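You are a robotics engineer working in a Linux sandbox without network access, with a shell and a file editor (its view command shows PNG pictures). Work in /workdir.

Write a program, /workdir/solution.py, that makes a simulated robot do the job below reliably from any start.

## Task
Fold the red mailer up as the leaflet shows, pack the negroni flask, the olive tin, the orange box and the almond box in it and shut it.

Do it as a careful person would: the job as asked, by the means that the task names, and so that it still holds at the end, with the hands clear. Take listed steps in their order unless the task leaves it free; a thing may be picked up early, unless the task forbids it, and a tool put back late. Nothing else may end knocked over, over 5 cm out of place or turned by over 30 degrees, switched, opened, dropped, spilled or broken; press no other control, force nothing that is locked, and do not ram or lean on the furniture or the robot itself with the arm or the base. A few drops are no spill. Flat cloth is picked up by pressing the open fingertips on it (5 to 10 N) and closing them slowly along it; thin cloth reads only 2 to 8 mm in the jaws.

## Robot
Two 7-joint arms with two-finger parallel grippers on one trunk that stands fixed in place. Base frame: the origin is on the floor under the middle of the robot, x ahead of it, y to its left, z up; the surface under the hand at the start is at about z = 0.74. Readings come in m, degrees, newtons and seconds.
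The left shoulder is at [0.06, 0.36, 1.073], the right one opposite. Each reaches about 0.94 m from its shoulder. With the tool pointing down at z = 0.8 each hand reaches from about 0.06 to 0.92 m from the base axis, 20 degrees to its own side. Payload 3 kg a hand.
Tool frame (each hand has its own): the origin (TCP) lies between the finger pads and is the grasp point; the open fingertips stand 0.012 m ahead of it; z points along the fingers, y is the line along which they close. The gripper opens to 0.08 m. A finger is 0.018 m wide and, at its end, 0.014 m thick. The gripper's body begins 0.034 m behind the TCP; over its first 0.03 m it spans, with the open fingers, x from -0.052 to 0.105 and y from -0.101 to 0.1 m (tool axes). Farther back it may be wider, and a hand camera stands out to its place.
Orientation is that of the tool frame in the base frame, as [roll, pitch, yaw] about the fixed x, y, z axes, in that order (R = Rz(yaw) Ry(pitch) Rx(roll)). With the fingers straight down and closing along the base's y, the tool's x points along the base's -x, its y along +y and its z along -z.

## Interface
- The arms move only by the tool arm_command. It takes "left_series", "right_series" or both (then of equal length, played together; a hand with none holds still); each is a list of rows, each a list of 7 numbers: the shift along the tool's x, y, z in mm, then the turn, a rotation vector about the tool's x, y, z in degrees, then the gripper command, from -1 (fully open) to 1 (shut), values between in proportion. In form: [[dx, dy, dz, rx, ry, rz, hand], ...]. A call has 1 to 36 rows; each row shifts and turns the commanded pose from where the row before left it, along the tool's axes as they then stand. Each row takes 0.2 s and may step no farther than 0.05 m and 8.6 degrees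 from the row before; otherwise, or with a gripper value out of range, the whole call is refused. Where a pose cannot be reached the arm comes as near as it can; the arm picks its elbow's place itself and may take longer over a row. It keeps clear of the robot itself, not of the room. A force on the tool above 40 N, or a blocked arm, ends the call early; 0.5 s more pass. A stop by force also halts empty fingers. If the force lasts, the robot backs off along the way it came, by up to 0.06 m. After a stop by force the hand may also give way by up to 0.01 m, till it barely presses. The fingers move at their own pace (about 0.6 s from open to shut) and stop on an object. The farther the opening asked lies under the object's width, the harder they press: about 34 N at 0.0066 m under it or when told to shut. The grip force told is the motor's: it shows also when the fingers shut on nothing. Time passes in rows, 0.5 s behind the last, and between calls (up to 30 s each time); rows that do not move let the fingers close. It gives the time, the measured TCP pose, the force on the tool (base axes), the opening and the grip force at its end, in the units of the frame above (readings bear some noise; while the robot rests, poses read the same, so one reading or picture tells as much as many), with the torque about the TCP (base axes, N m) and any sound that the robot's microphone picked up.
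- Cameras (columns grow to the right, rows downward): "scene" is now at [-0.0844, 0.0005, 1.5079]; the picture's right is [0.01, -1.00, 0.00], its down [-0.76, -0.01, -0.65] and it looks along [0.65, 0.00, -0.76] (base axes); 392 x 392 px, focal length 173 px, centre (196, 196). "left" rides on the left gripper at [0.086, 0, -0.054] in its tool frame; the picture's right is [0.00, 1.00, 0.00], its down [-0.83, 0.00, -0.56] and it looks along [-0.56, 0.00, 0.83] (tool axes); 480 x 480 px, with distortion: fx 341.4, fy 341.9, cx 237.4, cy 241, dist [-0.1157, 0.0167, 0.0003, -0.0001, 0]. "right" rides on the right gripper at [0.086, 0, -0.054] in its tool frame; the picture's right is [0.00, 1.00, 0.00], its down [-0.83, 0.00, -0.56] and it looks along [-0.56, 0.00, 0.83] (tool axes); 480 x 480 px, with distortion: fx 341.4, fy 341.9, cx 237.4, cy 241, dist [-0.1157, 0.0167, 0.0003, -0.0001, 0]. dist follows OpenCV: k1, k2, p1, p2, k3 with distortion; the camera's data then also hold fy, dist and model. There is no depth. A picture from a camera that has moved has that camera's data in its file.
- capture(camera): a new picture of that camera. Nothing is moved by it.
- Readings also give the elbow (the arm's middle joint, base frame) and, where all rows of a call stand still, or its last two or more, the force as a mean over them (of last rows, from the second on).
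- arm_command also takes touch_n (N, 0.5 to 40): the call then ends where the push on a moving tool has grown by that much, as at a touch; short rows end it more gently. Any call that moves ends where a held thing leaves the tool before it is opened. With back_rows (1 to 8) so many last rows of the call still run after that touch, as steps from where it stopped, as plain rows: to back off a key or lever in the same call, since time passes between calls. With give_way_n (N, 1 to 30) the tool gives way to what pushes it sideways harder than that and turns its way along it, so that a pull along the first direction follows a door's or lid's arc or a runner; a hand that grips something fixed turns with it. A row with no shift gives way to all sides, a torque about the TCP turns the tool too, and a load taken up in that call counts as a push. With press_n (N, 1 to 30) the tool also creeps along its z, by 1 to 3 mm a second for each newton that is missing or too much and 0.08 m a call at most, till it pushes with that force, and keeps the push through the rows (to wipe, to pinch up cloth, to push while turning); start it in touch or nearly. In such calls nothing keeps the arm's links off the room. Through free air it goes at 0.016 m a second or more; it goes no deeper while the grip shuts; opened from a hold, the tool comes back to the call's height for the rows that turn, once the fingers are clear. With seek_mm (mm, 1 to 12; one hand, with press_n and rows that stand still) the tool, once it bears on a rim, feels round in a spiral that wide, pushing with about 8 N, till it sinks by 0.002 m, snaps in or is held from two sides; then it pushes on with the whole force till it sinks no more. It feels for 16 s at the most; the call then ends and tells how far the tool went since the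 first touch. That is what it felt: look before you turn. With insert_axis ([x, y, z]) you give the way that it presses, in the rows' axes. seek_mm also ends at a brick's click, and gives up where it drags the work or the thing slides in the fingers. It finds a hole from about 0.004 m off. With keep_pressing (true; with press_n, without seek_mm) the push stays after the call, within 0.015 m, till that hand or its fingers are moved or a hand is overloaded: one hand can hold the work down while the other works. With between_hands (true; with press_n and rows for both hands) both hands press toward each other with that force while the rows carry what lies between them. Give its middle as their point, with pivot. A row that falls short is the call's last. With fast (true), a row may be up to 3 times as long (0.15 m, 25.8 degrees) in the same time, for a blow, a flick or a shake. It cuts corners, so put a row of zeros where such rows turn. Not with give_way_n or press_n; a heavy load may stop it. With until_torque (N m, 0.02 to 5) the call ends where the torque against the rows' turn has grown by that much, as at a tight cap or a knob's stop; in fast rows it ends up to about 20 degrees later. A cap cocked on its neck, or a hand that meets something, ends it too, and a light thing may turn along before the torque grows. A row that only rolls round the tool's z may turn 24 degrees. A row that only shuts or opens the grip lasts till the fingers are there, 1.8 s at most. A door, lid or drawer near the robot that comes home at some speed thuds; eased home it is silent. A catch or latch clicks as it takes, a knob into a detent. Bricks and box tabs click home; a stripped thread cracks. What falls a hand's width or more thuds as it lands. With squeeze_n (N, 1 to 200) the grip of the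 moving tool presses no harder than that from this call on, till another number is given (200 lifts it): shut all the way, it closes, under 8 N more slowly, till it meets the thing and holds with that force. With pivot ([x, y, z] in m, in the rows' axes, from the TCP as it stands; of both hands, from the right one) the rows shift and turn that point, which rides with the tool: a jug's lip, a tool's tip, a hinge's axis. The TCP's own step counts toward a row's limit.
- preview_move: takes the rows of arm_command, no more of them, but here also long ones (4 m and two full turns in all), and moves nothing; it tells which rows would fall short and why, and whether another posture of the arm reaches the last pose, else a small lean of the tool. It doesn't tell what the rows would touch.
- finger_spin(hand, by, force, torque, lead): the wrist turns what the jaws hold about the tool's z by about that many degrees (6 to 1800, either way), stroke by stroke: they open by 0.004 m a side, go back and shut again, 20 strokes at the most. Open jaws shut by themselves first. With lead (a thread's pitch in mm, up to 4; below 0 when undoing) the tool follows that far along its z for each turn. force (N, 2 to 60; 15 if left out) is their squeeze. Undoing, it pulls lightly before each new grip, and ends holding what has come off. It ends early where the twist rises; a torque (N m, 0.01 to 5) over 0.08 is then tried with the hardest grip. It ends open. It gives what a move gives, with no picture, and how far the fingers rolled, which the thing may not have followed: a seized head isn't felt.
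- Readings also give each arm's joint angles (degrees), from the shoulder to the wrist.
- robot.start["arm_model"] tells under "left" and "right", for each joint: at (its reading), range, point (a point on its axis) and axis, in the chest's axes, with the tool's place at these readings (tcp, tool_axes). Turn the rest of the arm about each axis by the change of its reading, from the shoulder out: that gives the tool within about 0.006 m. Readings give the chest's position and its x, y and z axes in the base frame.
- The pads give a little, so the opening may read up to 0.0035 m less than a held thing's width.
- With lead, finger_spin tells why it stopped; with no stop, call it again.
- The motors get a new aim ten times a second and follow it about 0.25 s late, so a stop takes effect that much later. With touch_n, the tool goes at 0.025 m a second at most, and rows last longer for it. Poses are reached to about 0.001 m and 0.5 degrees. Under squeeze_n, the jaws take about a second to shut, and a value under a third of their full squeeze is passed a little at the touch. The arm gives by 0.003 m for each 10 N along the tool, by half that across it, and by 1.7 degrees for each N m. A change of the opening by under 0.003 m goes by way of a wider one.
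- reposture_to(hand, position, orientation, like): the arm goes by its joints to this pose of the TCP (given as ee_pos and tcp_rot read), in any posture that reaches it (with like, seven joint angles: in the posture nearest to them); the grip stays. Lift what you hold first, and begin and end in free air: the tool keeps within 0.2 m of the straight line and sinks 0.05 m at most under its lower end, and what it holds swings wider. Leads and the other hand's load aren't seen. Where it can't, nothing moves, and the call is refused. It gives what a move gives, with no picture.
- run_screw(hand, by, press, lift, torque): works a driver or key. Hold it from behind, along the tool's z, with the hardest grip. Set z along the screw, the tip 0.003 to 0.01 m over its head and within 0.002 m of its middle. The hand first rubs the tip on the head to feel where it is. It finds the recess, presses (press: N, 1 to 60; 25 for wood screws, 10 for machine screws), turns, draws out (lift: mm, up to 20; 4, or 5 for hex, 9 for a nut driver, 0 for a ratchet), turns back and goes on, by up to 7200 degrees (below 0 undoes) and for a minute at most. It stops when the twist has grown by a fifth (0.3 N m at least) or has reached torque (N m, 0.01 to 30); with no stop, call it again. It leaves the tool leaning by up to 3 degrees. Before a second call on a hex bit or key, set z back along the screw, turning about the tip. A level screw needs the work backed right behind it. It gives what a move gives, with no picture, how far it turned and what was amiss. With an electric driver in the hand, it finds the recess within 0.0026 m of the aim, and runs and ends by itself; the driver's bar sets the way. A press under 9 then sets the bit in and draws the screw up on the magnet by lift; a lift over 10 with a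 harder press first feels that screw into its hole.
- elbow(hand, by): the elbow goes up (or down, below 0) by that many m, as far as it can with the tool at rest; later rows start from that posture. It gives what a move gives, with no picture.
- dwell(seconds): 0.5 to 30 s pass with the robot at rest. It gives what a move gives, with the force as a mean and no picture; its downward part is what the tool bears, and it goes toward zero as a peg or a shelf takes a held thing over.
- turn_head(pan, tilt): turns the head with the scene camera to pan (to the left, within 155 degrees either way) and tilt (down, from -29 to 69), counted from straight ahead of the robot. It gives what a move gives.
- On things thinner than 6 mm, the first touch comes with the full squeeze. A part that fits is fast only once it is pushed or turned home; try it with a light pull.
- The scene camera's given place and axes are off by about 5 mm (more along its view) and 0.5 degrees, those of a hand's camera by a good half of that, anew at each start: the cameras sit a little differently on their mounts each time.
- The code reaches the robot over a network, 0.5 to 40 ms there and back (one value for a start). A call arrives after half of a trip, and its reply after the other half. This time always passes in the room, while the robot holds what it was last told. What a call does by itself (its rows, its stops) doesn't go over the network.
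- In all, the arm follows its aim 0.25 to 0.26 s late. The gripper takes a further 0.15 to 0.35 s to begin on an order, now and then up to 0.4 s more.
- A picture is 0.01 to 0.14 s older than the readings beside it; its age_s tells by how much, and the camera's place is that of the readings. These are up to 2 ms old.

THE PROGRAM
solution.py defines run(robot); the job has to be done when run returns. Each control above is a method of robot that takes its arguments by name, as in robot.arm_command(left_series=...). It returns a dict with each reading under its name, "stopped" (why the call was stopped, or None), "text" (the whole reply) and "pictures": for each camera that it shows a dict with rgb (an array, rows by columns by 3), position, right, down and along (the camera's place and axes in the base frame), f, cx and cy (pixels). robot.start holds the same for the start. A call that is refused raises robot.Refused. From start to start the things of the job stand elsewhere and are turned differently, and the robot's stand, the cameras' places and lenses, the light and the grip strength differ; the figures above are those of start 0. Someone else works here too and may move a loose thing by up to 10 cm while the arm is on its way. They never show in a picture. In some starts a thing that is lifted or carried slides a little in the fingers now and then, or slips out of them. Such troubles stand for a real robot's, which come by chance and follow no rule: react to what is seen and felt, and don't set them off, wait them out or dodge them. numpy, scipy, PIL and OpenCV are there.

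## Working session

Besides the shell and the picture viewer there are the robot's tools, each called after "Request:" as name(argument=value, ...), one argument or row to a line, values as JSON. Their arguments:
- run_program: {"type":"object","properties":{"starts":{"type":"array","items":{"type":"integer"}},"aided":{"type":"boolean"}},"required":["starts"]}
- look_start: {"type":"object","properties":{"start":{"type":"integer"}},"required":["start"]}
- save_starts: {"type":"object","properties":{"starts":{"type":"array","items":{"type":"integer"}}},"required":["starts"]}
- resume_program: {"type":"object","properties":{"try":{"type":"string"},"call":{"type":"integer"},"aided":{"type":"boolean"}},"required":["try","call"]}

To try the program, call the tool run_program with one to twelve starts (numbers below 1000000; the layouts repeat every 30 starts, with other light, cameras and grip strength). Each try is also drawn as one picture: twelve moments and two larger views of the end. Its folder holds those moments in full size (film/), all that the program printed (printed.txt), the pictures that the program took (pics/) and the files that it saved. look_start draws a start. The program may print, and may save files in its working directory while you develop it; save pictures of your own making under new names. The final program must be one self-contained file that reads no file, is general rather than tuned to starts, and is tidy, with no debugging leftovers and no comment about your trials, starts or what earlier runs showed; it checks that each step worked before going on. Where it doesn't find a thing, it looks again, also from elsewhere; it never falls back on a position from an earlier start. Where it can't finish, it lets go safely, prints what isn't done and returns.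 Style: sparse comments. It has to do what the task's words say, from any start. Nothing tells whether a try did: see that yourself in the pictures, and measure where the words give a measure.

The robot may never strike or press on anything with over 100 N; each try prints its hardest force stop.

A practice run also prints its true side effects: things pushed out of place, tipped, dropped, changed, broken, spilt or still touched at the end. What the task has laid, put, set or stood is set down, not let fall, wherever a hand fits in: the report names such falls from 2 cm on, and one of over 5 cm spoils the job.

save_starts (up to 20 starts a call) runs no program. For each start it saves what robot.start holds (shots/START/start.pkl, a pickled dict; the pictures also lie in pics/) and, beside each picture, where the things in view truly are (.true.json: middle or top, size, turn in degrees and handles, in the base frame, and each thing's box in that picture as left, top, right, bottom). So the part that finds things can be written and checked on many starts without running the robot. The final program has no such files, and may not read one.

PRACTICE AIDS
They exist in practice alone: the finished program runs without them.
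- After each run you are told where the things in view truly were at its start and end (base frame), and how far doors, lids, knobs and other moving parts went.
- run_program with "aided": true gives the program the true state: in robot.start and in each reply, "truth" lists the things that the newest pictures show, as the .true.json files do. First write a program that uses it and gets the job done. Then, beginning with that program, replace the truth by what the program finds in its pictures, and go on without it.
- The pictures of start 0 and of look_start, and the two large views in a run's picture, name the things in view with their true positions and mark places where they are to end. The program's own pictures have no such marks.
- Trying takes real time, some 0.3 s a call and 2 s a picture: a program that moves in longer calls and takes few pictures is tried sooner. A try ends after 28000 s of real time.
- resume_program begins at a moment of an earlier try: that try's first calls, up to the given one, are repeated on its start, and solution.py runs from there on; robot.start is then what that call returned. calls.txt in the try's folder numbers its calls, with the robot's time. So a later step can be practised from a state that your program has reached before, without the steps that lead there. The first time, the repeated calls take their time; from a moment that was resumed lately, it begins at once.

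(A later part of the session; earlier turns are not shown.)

```bash
cd /workdir && cat src/e_job.py
```

```text
# ---------------------------------------------------------------- hand poses at the mailer
# m is 1 on the mailer's right side and -1 on its left.

def mirrored(m, azimuth):
    return azimuth if m > 0 else 180 - azimuth


def heading(azimuth):
    return np.array([cosd(azimuth), sind(azimuth), 0.0])


def on_blank(spot, azimuth, cant, middle, turn, z):
    """A fingertip's corner on a spot, given from the blank's middle, which turns with it."""
    azimuth += turn
    return middle + rz(turn) @ spot - 5 * heading(azimuth) + z * UP, tool(azimuth, 12, azimuth + cant), 0


def behind_flap(crease, azimuth, angle, radius, lean):
    """The shut fingertips' corner on the outer face of a flap that opens toward azimuth."""
    out = heading(azimuth)
    corner = (np.array([*crease, 1.5]) + out * (radius * cosd(angle) + 1.5 * sind(angle))
              + UP * (radius * sind(angle) - 1.5 * cosd(angle)))
    return corner + 9 * (out * cosd(lean) - UP * sind(lean)), tool(azimuth, lean), 0


def under_tuck(angle, depth):
    """The tuck flap's edge rests that far up the side of the shut, slanting fingers."""
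    y = 59 + 224 * cosd(angle) - depth * sind(55) + 9 * cosd(55)
    z = 224 * sind(angle) - depth * cosd(55) - 9 * sind(55)
    return at(-40, y, z, tool(90, 55), 0)


def from_side(m, x, y, z, lean, opening):
    """The hand reaches in from the side, camera uppermost, fingers closing along Y."""
    return at(m * x, y, z, tool(mirrored(m, 180), lean, mirrored(m, 0)), opening)


def behind_side(m, angle, roll, radius, lean, azimuth):
    """A fingertip's edge on the inner wall, which is bent by roll against the outer wall."""
    top = np.array([98.3, 1.5]) + 59.2 * heading(angle)[:2]
    point = top + radius * heading(angle + roll)[:2] + 1.5 * heading(angle + roll - 90)[:2]
    half = 9 * abs(cosd(azimuth)) + 14 * abs(sind(azimuth))
    x, z = point + half * np.sign(180 - lean - angle - roll) * heading(-lean)[:2]
    return at(m * x, -10, z, tool(mirrored(m, azimuth), lean, mirrored(m, 0)), 0)


def astride_side(m, x, z, lean, opening):
    """The fingers close along X, with the edge of the inner one at x, z."""
    return at(m * (x + opening / 2 * cosd(lean)), -5, z - opening / 2 * sind(lean),
              tool(270, lean, mirrored(m, 0)), opening)


def lid_flap_grip(angle, opening):
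    """How far out along an upright lid's flap, and at what Y, the hand bends it to angle."""
    y = 57.5 - 38 * sind(angle) + 1.5 * cosd(angle) + opening / 2
    return 38 * cosd(angle) + 1.5 * sind(angle), y + np.interp(angle, [70, 95], [14, 3])


def astride_tuck(angle, opening, further):
    """One finger behind the lid, which is shut as far as angle, while the other bends the tuck flap in."""
    flap = angle + np.interp(angle, [30, 55, 66, 78], [98, 110, 110, 104])
    radius = np.interp(angle, [45, 55, 60, 78], [30, 33, 33, 20])
    y = 59 - 114.3 * sind(angle) - radius * sind(flap) + 1.5 * cosd(flap)
    z = 62.1 + 114.3 * cosd(angle) + radius * cosd(flap) + 1.5 * sind(flap)
    middle, tilt = further + opening / 2, np.interp(angle, [5, 40], [-8, 10])
    return at(52, y + middle * cosd(tilt), z + middle * sind(tilt), rx(tilt) @ tool(180, 6), opening)


def turned(grip, about, rotation, shift=(0, 0, 0)):
    place, R = grip
    return np.array(about) + rotation @ (place - about) + shift, rotation @ R, None


# ---------------------------------------------------------------- the job

# x, y, z, azimuth and lean of the left hand; the right one mirrors it
SURVEY = [(520, 300, 365, 180, 22), (690, 310, 300, 180, 15), (600, 200, 260, 70, 5)]
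SECOND_SURVEY = [(470, 420, 300, 120, 15), (700, 400, 300, 170, 28), (540, 170, 330, 150, 15)]
PACKING = [("negroni flask", -33, 0), ("orange box", 33, 0), ("olive tin", -35, 19), ("almond box", 35, 18)]
PRESS_SPOTS = [(m * x, y, 0) for x, y in ((128, 0), (40, -88), (40, 175)) for m in (-1, 1)]
WORK_X = 595
CLEAR_Y = 400
GOES = 3


class Job:
    def __init__(self, robot):
        self.robot, self.arms = robot, Arms(robot)
        self.white, self.mounts = {}, {hand: np.zeros(6) for hand in HANDS}
        self.edge = self.span = self.mailer = None
        self.folds, self.things = {}, {}

    def steps(self):
        """What is done, how, and which fold it makes."""
        return [
            ("find the mailer and the things", self.survey, None),
            ("clear room for folding", self.clear_room, None),
            ("fold the front wall", self.fold_front, "front"),
            ("fold the back wall", self.fold_back, "back"),
            ("fold the right side", lambda: self.fold_side("right"), "right outer"),
            ("fold the left side", lambda: self.fold_side("left"), "left outer"),
            ("pack the four things", self.pack, None),
            ("fold the lid's tuck flap", self.fold_tuck, "tuck"),
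            ("fold the lid's right wing", lambda: self.fold_wing("right"), None),
            ("fold the lid's left wing", lambda: self.fold_wing("left"), None),
            ("shut the lid", self.shut, "lid"),
        ]

    def made(self, fold):
        return fold is not None and self.folds.get(fold, 0) >= FOLDS[fold][0]

    def stands(self, wall):
        return self.folds.get(wall, 0) > 60

    def carry_out(self, action, fold):
        for go in range(1, GOES + 1):
            try:
                if go > 1 and self.mailer is not None:
                    self.take_stock(fold)
                # These two can look right from afar and still need pressing home.
                if fold in ("front", "lid") or not self.made(fold):
                    action()
                if fold and not self.made(fold):
                    raise Failed(f"the {fold} panel doesn't stay folded")
                return
            except (Failed, self.robot.Refused) as error:
                print(f"Trouble: {error}")
                self.let_go()
                if go == GOES:
                    raise

    def let_go(self):
        """Both hands back off at once, so that a springy panel can't shove the mailer about."""
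        arms = self.arms

        def release(hand):
            arms.renew_aim(hand)
            if arms.aims[hand][2] == 0 and any(self.holds(hand, name) for name in self.things):
                self.set_down(hand, 8, arms.opening(hand) + 8)
            if arms.opening(hand) > 1.2:
                arms.go(hand, jaws(min(80, arms.opening(hand) + 32)), *PAUSE, *PAUSE)

        def back_off(*hands):
            aims = {hand: arms.aim(hand) for hand in hands}
            arms.move(**{hand: [at(*(place - 80 * R[:, 2]))] for hand, (place, R) in aims.items()}, step=10)

        arms.frame = ROOM
        for action, *arguments in ([(release, hand) for hand in HANDS] + [(back_off, *HANDS)]
                                   + [(self.rise, hand, 330) for hand in HANDS]):
            try:
                action(*arguments)
            except (Failed, self.robot.Refused) as error:
                print(f"Trouble while letting go: {error}")

    def take_stock(self, fold):
        x, y, z, azimuth, lean = SURVEY[0]
        for hand, m in SIDE.items():
            self.arms.reposture(hand, at(x, -m * y, z, tool(azimuth, -lean)))
        views = self.look_over_table([(np.clip(self.mailer[0], 450, 600), 330, 230, 270, 68), SURVEY[0]])
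        self.locate(views, fold, *(wall for wall in ("front", "back") if self.stands(wall) and wall != fold))
        self.note_things(views, list(self.things))
        self.clear_room()

    # -------- looking

    def look(self, *hands):
        views = []
        for hand in hands or HANDS:
            picture = self.robot.capture(camera=hand)["pictures"][hand]
            view = View(hand, picture, self.arms.opening(hand), self.white.get(hand))
            self.white[hand], view.mount = view.white, self.mounts[hand]
            views.append(view)
        return views

    def look_over_table(self, stations):
        self.arms.frame = ROOM
        views = []
        for x, y, z, azimuth, lean in stations:
            self.arms.move(left=[at(x, y, z, tool(azimuth, -lean), 0)],
                           right=[at(x, -y, z, tool(-azimuth, -lean), 0)], step=48)
            views += self.look()
        return views

    def find_blank(self, views, calibrate=False):
        pose, _, quality = fit_mailer(views, search_blank(views), self.folds)
        if calibrate:
            pose, _, quality = fit_mailer(views, pose, self.folds, calibrate=True, reaches=(9, 6, 4, 3))
        if quality < 0.6:
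            return False
        self.mailer = pose
        self.mounts.update({view.hand: view.mount for view in views})
        return True

    def locate(self, views, fold, *loose):
        """Measures the mailer's pose, which becomes the arms' frame, the fold's state and the loose angles."""
        states = FOLDS[fold][1] if fold else [{}]

        def best(poses):
            fits = [fit_mailer(views, pose, {**self.folds, **state}, (*loose, *state))
                    for pose in poses for state in states]
            return max(fits, key=lambda fit: fit[2] + 2 * overlap(views, *fit[:2]))

        found = []
        for ring, turns in ((0, [0]), (22, [0]), (50, [-10, 10]), (90, [-10, 10])):
            rough = best(np.add(self.mailer, ring * heading(way) + turn * UP)
                         for way in range(0, 360, 60 if ring else 360) for turn in turns)
            found.append(best(rough[:1]))
            pose, folds, quality = max(found, key=lambda fit: fit[2])
            if quality > 0.58:
                break
        if quality < 0.5:
            raise Failed("the mailer doesn't look as it should")
        self.arms.frame = self.mailer = pose
        self.folds = folds

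    def note_things(self, views, names):
        hidden = mailer_solids(self.mailer, self.folds)
        found = {name: find_thing(views, name, hidden) for name in names}
        self.things.update({name: pose for name, pose in found.items() if pose is not None})
        return [name for name in names if found[name] is None]

    def search_things(self, names, stations=SURVEY + SECOND_SURVEY):
        """Returns those that can't be found from anywhere."""
        for station in stations:
            names = names and self.note_things(self.look_over_table([station]), names)
        return names

    def find_again(self, name):
        if self.search_things([name]):
            raise Failed(f"can't find the {name}")

    def survey(self):
        views = []
        for stations in (SURVEY, SECOND_SURVEY):
            views += self.look_over_table(stations)
            table = find_table(views[:2] + views[6:8])
            if table and self.find_blank(views, calibrate=True):
                self.edge, self.span = table
                for name in self.search_things(self.note_things(views, THINGS), SECOND_SURVEY):
                    self.find_again(name)
                return
        raise Failed("can't find the blank or the table's edge")

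    # -------- handling the four things

    def rise(self, hand, z):
        self.arms.shift(hand, 0, 0, max(0, z - self.arms.aim(hand)[0][2]))

    def drag(self, hand, name, azimuth, distance, lean=0):
        """Presses on the thing and draws it toward azimuth; a leaning hand comes in from there."""
        arms, way = self.arms, heading(azimuth)
        out, orientation = (way, tool(azimuth + 180, lean, azimuth)) if lean else (0, tool(180))
        place = np.array([*self.things[name][:2], THINGS[name][2] + 9 * sind(lean)]) + 6 * out
        arms.go(hand, at(*(place + 100 * out + 90 * UP), orientation, 0))
        arms.go(hand, at(*(place + 60 * out + 15 * UP)), at(*(place + 12 * UP)), step=25)
        arms.go(hand, at(*(place - 4 * UP)), step=3, touch_n=3)
        arms.bear_down(hand, 11, 5)
        arms.shift(hand, *(distance * way), step=8)
        arms.shift(hand, 0, 0, 90)
        self.things[name] = self.things[name] + distance * way

    def others(self, name):
        return [to_room(pose, thing_corners(other)) for other, pose in self.things.items() if other != name]

    def finger_room(self, name, pose):
        return min(gap(to_room(pose, (0, y, 0)), self.others(name)) for y in (-43, 43))

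    def way_out(self, name, distance):
        """The azimuth that leads clear of the other things, the mailer and the table's edges."""
        def room(azimuth):
            pose = self.things[name] + distance * heading(azimuth)
            depth, across, _ = to_local(self.edge, pose * [1, 1, 0])
            apart = gap(pose, self.others(name) + mailer_solids(self.mailer, self.folds))
            inside = min(depth, across - self.span[0], self.span[1] - across)
            return min(self.finger_room(name, pose), apart - 40, inside - 15)

        return max(range(0, 360, 20), key=room)

    def make_free(self, hand, name):
        """Drags a thing that lies out of reach, or close to the mailer or another thing. Tells if it did."""
        place = self.things[name] * [1, 1, 0]
        inward = shoulder(hand) - place
        x, y, _ = to_local(self.mailer, place)
        if self.stands("front") and abs(x) < 235 and abs(y) < 200:
            self.drag(hand, name, -90 * SIDE[hand], 265 - abs(x), 58)
        elif np.linalg.norm(inward) > 785:
            self.drag(hand, name, np.degrees(np.arctan2(*inward[1::-1])), np.linalg.norm(inward) - 740, 28)
        elif self.finger_room(name, self.things[name]) < 13:
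            self.drag(hand, name, self.way_out(name, 45), 45)
        else:
            return False
        return True

    def pick(self, name):
        """Returns the hand that now holds the thing, a little above the table."""
        arms = self.arms
        for _ in range(8):
            arms.frame = ROOM
            x, y, yaw = self.things[name]
            hand = "left" if y > 0 else "right"
            self.rise(hand, 100)
            if self.make_free(hand, name):
                continue
            middle = 180 + 25 * SIDE[hand]
            arms.go(hand, at(x, y, 115, tool(wrap(yaw - middle, 90) + middle, 4), 72), step=48)
            if self.note_things(self.look(hand), [name]):
                self.find_again(name)
                if np.hypot(*(self.things[name][:2] - [x, y])) > 6:
                    continue
                arms.go(hand, at(x, y, 115, tool(wrap(yaw - middle, 90) + middle, 4), 72), step=48)
            elif np.hypot(*(self.things[name][:2] - [x, y])) > 25:
                continue
            x, y, yaw = self.things[name]
            azimuth = lean_and_azimuth(hand, arms.aim(hand)[1])[2]
            arms.go(hand, at(x, y, 36, tool(azimuth + wrap(yaw - azimuth, 90), 4)))
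            if arms.go(hand, at(x, y, 9), step=5, touch_n=5):
                arms.go(hand, jaws(0), squeeze_n=200)
                arms.go(hand, *PAUSE)
                if self.holds(hand, name) and self.bring(hand, name, at(x, y, 36), step=14):
                    return hand
            arms.go(hand, jaws(76), *PAUSE)
            self.rise(hand, 170)
            self.note_things(self.look(hand), list(self.things))
< truncated lines 324-614 >
...      arms.go(hand, at(100, -50, 100, tool(0, 20), 40))
            self.pinch_front(hand, 60, 30, 20)
        arms.shift(hand, 0, 0, -4, step=2)
        arms.go(other, at(SIDE[other] * 260, -120, 215, tool(mirrored(SIDE[other], -50))), self.viewpoint(other))
        self.locate(self.look(other), None, "back")

    def fold_ears(self, hand):
        arms, m = self.arms, SIDE[hand]

        def reach(x, y, opening):
            return from_side(m, x, y, 27, 61, opening)

        arms.go(hand, from_side(m, 230, 0, 90, 61, 80))
        for end, astride, y, x in ((-1, -52, -4, 108), (1, 50, 12, 114)):
            arms.go(hand, reach(175, astride, 80), reach(135, astride, 80), step=30)
            arms.go(hand, reach(135, y + 24 * end, 70), reach(132, y + 10 * end, 44), reach(122, y, 26),
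                    reach(x, y, 26), *PAUSE, step=8)
            arms.go(hand, reach(165, y, 30))
        arms.go(hand, reach(165, 4, 70), *PAUSE, reach(134, 4, 70))
        arms.go(hand, reach(122, 3, 56), reach(108, 2, 40), reach(90, 2, 40), step=6)
        arms.go(hand, reach(70, 2, 54), *PAUSE, *PAUSE, step=5)
        arms.go(hand, reach(165, 0, 40), from_side(m, 230, 0, 90, 61, 0))
        views = self.look(hand)
        arms.go(hand, self.viewpoint(hand))
        self.locate(views + self.look(hand), hand + " ears", "back")
        if min(self.folds[hand + " front ear"], self.folds[hand + " back ear"]) < FOLDS[hand + " ears"][0]:
            raise Failed(f"the {hand} ears don't stay in")

    def raise_side(self, hand):
        """The holding hand tips the mailer, so that this one gets under the side flap."""
        arms, m, other = self.arms, SIDE[hand], OTHER[hand]
        place, R = arms.aim(other)
        grip = place + 4 * UP, R

        def front_at(angle, z):
            return turned(grip, (0, -59, 1.5), rx(90 - angle), z * UP)

        def push(angle):
            return behind_side(m, angle, 0, 40, np.interp(angle, [60, 90], [52, 40]),
                               np.interp(angle, [35, 75], [180, 270]))

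        tipped = turned(grip, (place[0], -59, 0), ry(-5 * m) @ rx(8), 20 * UP)
        arms.go(hand, from_side(m, 250, 0, 90, 52, 0))
        arms.move(**{hand: [from_side(m, 250, 0, 30, 52, 0), from_side(m, 245, 0, 14, 52, 0)],
                     other: [front_at(90, 0), tipped]}, step=20, turn=4)
        self.check_pinch(other)
        arms.go(hand, from_side(m, 205, 0, 14, 52, 0), step=20)
        arms.go(other, front_at(84, 0), front_at(84, -4), step=8, turn=3)
        arms.go(hand, *map(push, arc(8, 60, 6)))
        arms.go(other, front_at(90, -4), turn=2)
        arms.go(hand, *map(push, arc(60, 90, 6)))

    def roll_inner_wall(self, hand):
        """Pushed close to them, the first of the two creases at the top gives way alone."""
        arms, m = self.arms, SIDE[hand]
        arms.go(hand, *[behind_side(m, 90, angle, np.interp(angle, [0, 25], [36, 20]),
                                    np.interp(angle, [0, 30, 90], [40, 32, -3]), 270) for angle in arc(0, 89, 5)])
        arms.go(hand, at(90 * m, -5, 61), *PAUSE, astride_side(m, 65, 64, 0, 54), *PAUSE, step=5)

    def close_side(self, hand):
        arms, m, other = self.arms, SIDE[hand], OTHER[hand]

        def nip(*pose):
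            return astride_side(m, *pose)

        def at_wing(x, y, z):
            return from_side(-m, x, y, z, 58, 0)

        arms.go(hand, nip(54, 61, 12, 54), nip(53, 52, 10, 50), step=6)

        # The other hand sets the back wall upright, so that the inner wall clears its ear.
        arms.shift(other, 0, 0, 4, step=4)
        arms.go(other, jaws(40), *PAUSE)
        place, R = arms.aim(other)
        arms.go(other, at(*(place - 60 * R[:, 2])), at(-220 * m, -50, 130, tool(270, 30, mirrored(m, 180)), 0),
                at_wing(190, 60, 125), at_wing(175, 135, 125), at_wing(122, 135, 125))
        arms.go(other, at_wing(122, 100, 128), at_wing(122, 75, 128), step=9)
        arms.go(hand, nip(58, 39, 5, 44), nip(68, 29, 0, 33), nip(76, 21, 0, 25), step=4)
        arms.go(other, at_wing(122, 82, 128), *PAUSE, step=5)
        seated = self.squeeze_side(hand)
        arms.go(other, at_wing(122, 110, 128), at_wing(200, 110, 128), step=15)
        seated = seated or self.seat_tabs(hand)
        arms.go(hand, at(95 * m, -5, 22), step=4)
        arms.go(hand, jaws(40), *PAUSE, squeeze_n=200)
        arms.go(hand, at(95 * m, -5, 85))
        if not seated:
            raise Failed("the tabs don't click into their slots")

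    def squeeze_side(self, hand):
        """Closes the double wall, with a fresh grip where it sticks. Tells if the tabs clicked."""
        arms, x = self.arms, 95 * SIDE[hand]
        for _ in range(5):
            arms.go(hand, at(x, -5, 22, None, 0), *PAUSE * 3, step=2, squeeze_n=200)
            if arms.clicked() or arms.opening(hand) < 10.5:
                break
            arms.go(hand, jaws(arms.opening(hand) + 2), *PAUSE, at(x, -5, 20), step=2)
        return arms.clicked()

    def seat_tabs(self, hand):
        """Presses the double wall down till its tabs click into the base."""
        arms, x = self.arms, 95 * SIDE[hand]
        for squeeze, z in ((12, 8), (5, 6), (12, 6), (5, 4)):
            for way in (PAUSE * 2, [at(x, -5, 13), *PAUSE], [at(x, -5, z), *PAUSE]):
                arms.go(hand, *way, step=2, squeeze_n=squeeze)
                if arms.clicked():
                    return True
            arms.go(hand, at(x, -5, 19), step=4)
            arms.go(hand, at(x, -5, 22, None, 15), *PAUSE, step=1.5)
            if self.squeeze_side(hand):
                return True
        return False

    def fold_side(self, hand):
        m = SIDE[hand]
        outer, top, inner = (self.folds.get(f"{hand} {name}", 0) for name in ("outer", "top", "inner"))
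        self.take_hold(OTHER[hand])
        if outer < 20:
            self.fold_ears(hand)
        if top + inner < 70:
            self.raise_side(hand)
            self.roll_inner_wall(hand)
        else:
            self.arms.go(hand, astride_side(m, 110, 160, 42, 80), astride_side(m, 105, 95, 42, 80))
            self.arms.go(hand, astride_side(m, 42, 95, 42, 80), astride_side(m, 52, 72, 25, 56), step=6, turn=4)
        self.close_side(hand)
        self.folds.update(FOLDS[hand + " outer"][1][-1], front=88, back=87)
        self.look_at_box(None, "front", "back")

    def look_at_box(self, fold, *loose):
        arms = self.arms
        arms.frame = self.mailer
        for hand in HANDS:
            if arms.aim(hand)[0][1] > 0:
                arms.go(hand, at(SIDE[hand] * 220, -20, 160))
        arms.move(**{hand: [self.viewpoint(hand)] for hand in HANDS})
        self.locate(self.look(), fold, *loose)

    # -------- packing

    def lid_angle(self):
        """Counted from upright, with the back wall's lean taken into it."""
        return self.folds.get("lid", 0) + 1.5 * (self.folds["back"] - 90)

    def lay_in(self, hand, name, x, below):
        """Returns whether the hand let go of the thing on the mailer's floor or on the one below."""
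        arms, m, rest = self.arms, SIDE[hand], max(17, CARD + below + 7)
        arms.frame = self.mailer
        beside = at(m * 250, 0, 36, tool(270, 4))
        y = np.clip(-3 * self.lid_angle(), -30, 3)
        if not (self.bring(hand, name, beside, step=30)
                and self.bring(hand, name, at(m * 150, y, 82), at(x, y, 82), step=35)):
            return False
        arms.go(hand, at(x, 4, 76), at(x, 4, rest), step=5, touch_n=3, carrying=True)
        held = self.holds(hand, name)
        if held and arms.place(hand)[2] > rest + 14:
            if self.bring(hand, name, at(x, 4, 85), at(x, y, 85), at(m * 250, y, 85), beside, step=25):
                self.set_down(hand, 8, 70)
            return False
        arms.go(hand, jaws(THINGS[name][1] + 4), *PAUSE, *PAUSE)
        arms.go(hand, at(x, 0, 90), step=20)
        return held

    def look_in(self, hand, name, x):
        self.rise(hand, 90)
        self.arms.go(hand, at(x, -25, 150, tool(270), 50))
        seen = seen_packed(self.look(hand)[0], self.mailer, name)
        self.arms.go(hand, at(SIDE[hand] * 250, -40, 130))
        return seen

    def draw_from_wall(self, hand, start, end, y=4):
        """Presses on a thing that has fallen by a side wall and draws it along X. Returns its height."""
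        arms = self.arms
        arms.frame = self.mailer
        arms.move(**{side: [at(m * 260, -40, 170, tool(270), 0)] for side, m in SIDE.items()})
        arms.go(hand, at(start, y - 15, 110, tool(270, 4)), at(start, y, 76), step=25)
        arms.go(hand, at(start, y, 16), step=4, touch_n=2)
        if arms.place(hand)[2] > 16.8:
            arms.shift(hand, end - start, 0, 0, step=2, press_n=5)
        return arms.place(hand)[2]

    def pack_one(self, name, x, below):
        """Returns whether the thing is then in the mailer."""
        hand = self.pick(name)
        laid, felt = self.lay_in(hand, name, x, below), False
        for _ in range(4):
            seen = self.look_in(hand, name, x)
            if laid and seen is not None:
                return True
            self.look_at_box(None, "back")
            if not self.search_things([name]):
                return False
            hidden = self.others(name) + mailer_solids(self.mailer, self.folds)
            beside = seen_beside(self.look_over_table(SURVEY[::-1]), self.mailer, name, hidden)
            if beside is not None:
                start = np.copysign(max(abs(beside[0]), 119), beside[0])
                self.draw_from_wall(hand, start, start + np.copysign(55, start), min(beside[1], 4))
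            elif laid or (felt if seen is None else abs(seen[0]) < 48):
                return True
            else:
                # The lid's wing needs the room along the wall.
                start = 60 * np.sign(x) if seen is None else np.clip(seen[0], -66, 66)
                felt = self.draw_from_wall(hand, start, np.copysign(20 if below else 32, start)) > below + 18
        raise Failed(f"the {name} has fallen where it can't be got at")

    def pack(self):
        self.arms.frame = self.mailer
        for hand, m in SIDE.items():
            self.arms.go(hand, at(m * 260, -40, 170, tool(270)))
        for name, x, below in PACKING:
            if name in self.things and not any(self.pack_one(name, x, below) for _ in range(4)):
                raise Failed(f"the {name} won't go in")
            self.things.pop(name, None)
        self.look_at_box(None, "back")

    # -------- the lid

    def fold_tuck(self):
        """Leaves the flap springy: pressing on the front wall, it is what keeps the lid shut."""
        arms = self.arms

        def at_wing(x, opening, z=130):
            return from_side(-1, x, 57.5, z, 75, opening)

        def bend(angle, above=0):
            out, y = lid_flap_grip(angle, 52)
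            return at(-62, y, 173 + out + above, tool(0, 8), 52)

        arms.go("left", at(-220, -20, 160), at_wing(220, 52))
        arms.move(left=[at_wing(110, 52)], right=[at(150, 0, 255, tool(0), 52), bend(-30, 50)])
        arms.go("left", at_wing(110, 12), jaws(0), *PAUSE * 2, at_wing(110, 0, 126.5))
        self.check_pinch("left")
        arms.go("right", bend(-30), *map(bend, arc(-30, 112, 6.5)))
        arms.go("right", *map(bend, arc(112, 40, 12)), bend(40, 45), at(200, -20, 250))
        arms.go("left", at_wing(110, 40), *PAUSE, at_wing(220, 40))
        self.look_at_box("tuck", "back")

    def fold_wing(self, hand):
        """The other hand holds the mailer down by its contents meanwhile."""
        arms, m, other = self.arms, SIDE[hand], OTHER[hand]

        def reach(x, y, opening=54):
            return from_side(m, x, y, 116, 70, opening)

        def bend(angle):
            out, y = lid_flap_grip(angle, 54)
            return reach(90 + out, y)

        arms.move(**{other: [at(-200 * m, -70, 150, tool(270, 25), 0), at(-34 * m, -45, 110), at(-34 * m, -15, 56)],
                     hand: [at(220 * m, -20, 160), reach(220, 30), reach(190, 124)]})
        arms.go(other, at(-34 * m, -15, 23), step=3, touch_n=4)
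        arms.bear_down(other, 14, 5)
        arms.go(hand, reach(128, 124), reach(127, 118))
        arms.go(hand, *map(bend, arc(-27, 95, 7)))
        arms.go(hand, reach(56, 56), step=5)
        arms.go(hand, reach(56, 56, 30), *PAUSE, jaws(0), *PAUSE, *PAUSE)
        doubled = arms.opening(hand) > 4.5
        arms.go(hand, reach(56, 56, 70), *PAUSE, reach(130, 56, 70), reach(220, 30, 70))
        self.ease_off(other, 12)
        arms.go(other, at(-34 * m, -45, 110), at(-200 * m, -70, 150))
        if not doubled:
            raise Failed(f"the lid's {hand} wing didn't fold")
        self.folds[hand + " wing"] = 93
        self.look_at_box(None, "back")

    def shut(self):
        """The right hand holds the mailer down by its side wall while the left one swings the lid."""
        arms, start = self.arms, np.clip(self.lid_angle(), -10, 52)
        place, R, _ = astride_tuck(start, 56, 2)

        def at_wall(x, z):
            return from_side(1, x, 10, z, 73, 0)

        def swing(begin, end, *grip):
            arms.bear_down("right", 11, 5)
            arms.go("left", astride_tuck(begin, *grip), *PAUSE * 2, step=5)
            return arms.go("left", *[astride_tuck(angle, *grip) for angle in arc(begin, end, 2.5)], touch_n=14)

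        arms.move(left=[at(-160, -30, 235, R, 56), at(*(place + 60 * UP))],
                  right=[at(220, -20, 160), at_wall(220, 110), at_wall(115, 82)])
        arms.move(left=[at(*(place + 45 * UP))], right=[at_wall(95, 80)], step=6)
        arms.go("right", at_wall(95, 66), step=2, touch_n=4)
        arms.bear_down("right", 11, 5)
        # The jaws stay narrow at first, lest the lid lag and the flap's edge get in between them.
        if not (arms.go("left", at(*place), step=5, touch_n=14) and swing(start, 52, 40, 0)
                and any(swing(52, 78, 50 - further, further) for further in (2, 6, 10))):
            raise Failed("the lid catches on its way down")
        arms.go("left", jaws(80), *PAUSE)
        arms.shift("left", 0, -8, -12, step=2)
        arms.bear_down("left", 14, 16)
        arms.shift("left", 0, -3, 0, step=1.5)
        home = arms.place("left")[2] < 56
        self.ease_off("left", 75)
        self.ease_off("right", 12)
        arms.go("right", from_side(1, 300, 0, 130, 80, 0))
        arms.go("left", at(-135, -65, 150), self.viewpoint("left"))
        if not home:
            raise Failed("the lid won't go down")
        self.folds["back"] = 90
        self.locate(self.look(), "lid")


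def run(robot):
    job = Job(robot)
    steps = job.steps()
    for i, (_, action, fold) in enumerate(steps):
        try:
            job.carry_out(action, fold)
        except (Failed, robot.Refused):
            print(f"Not done: {'; '.join(step[0] for step in steps[i:])}.")
            return
    print("The mailer is folded, packed and shut.")
```

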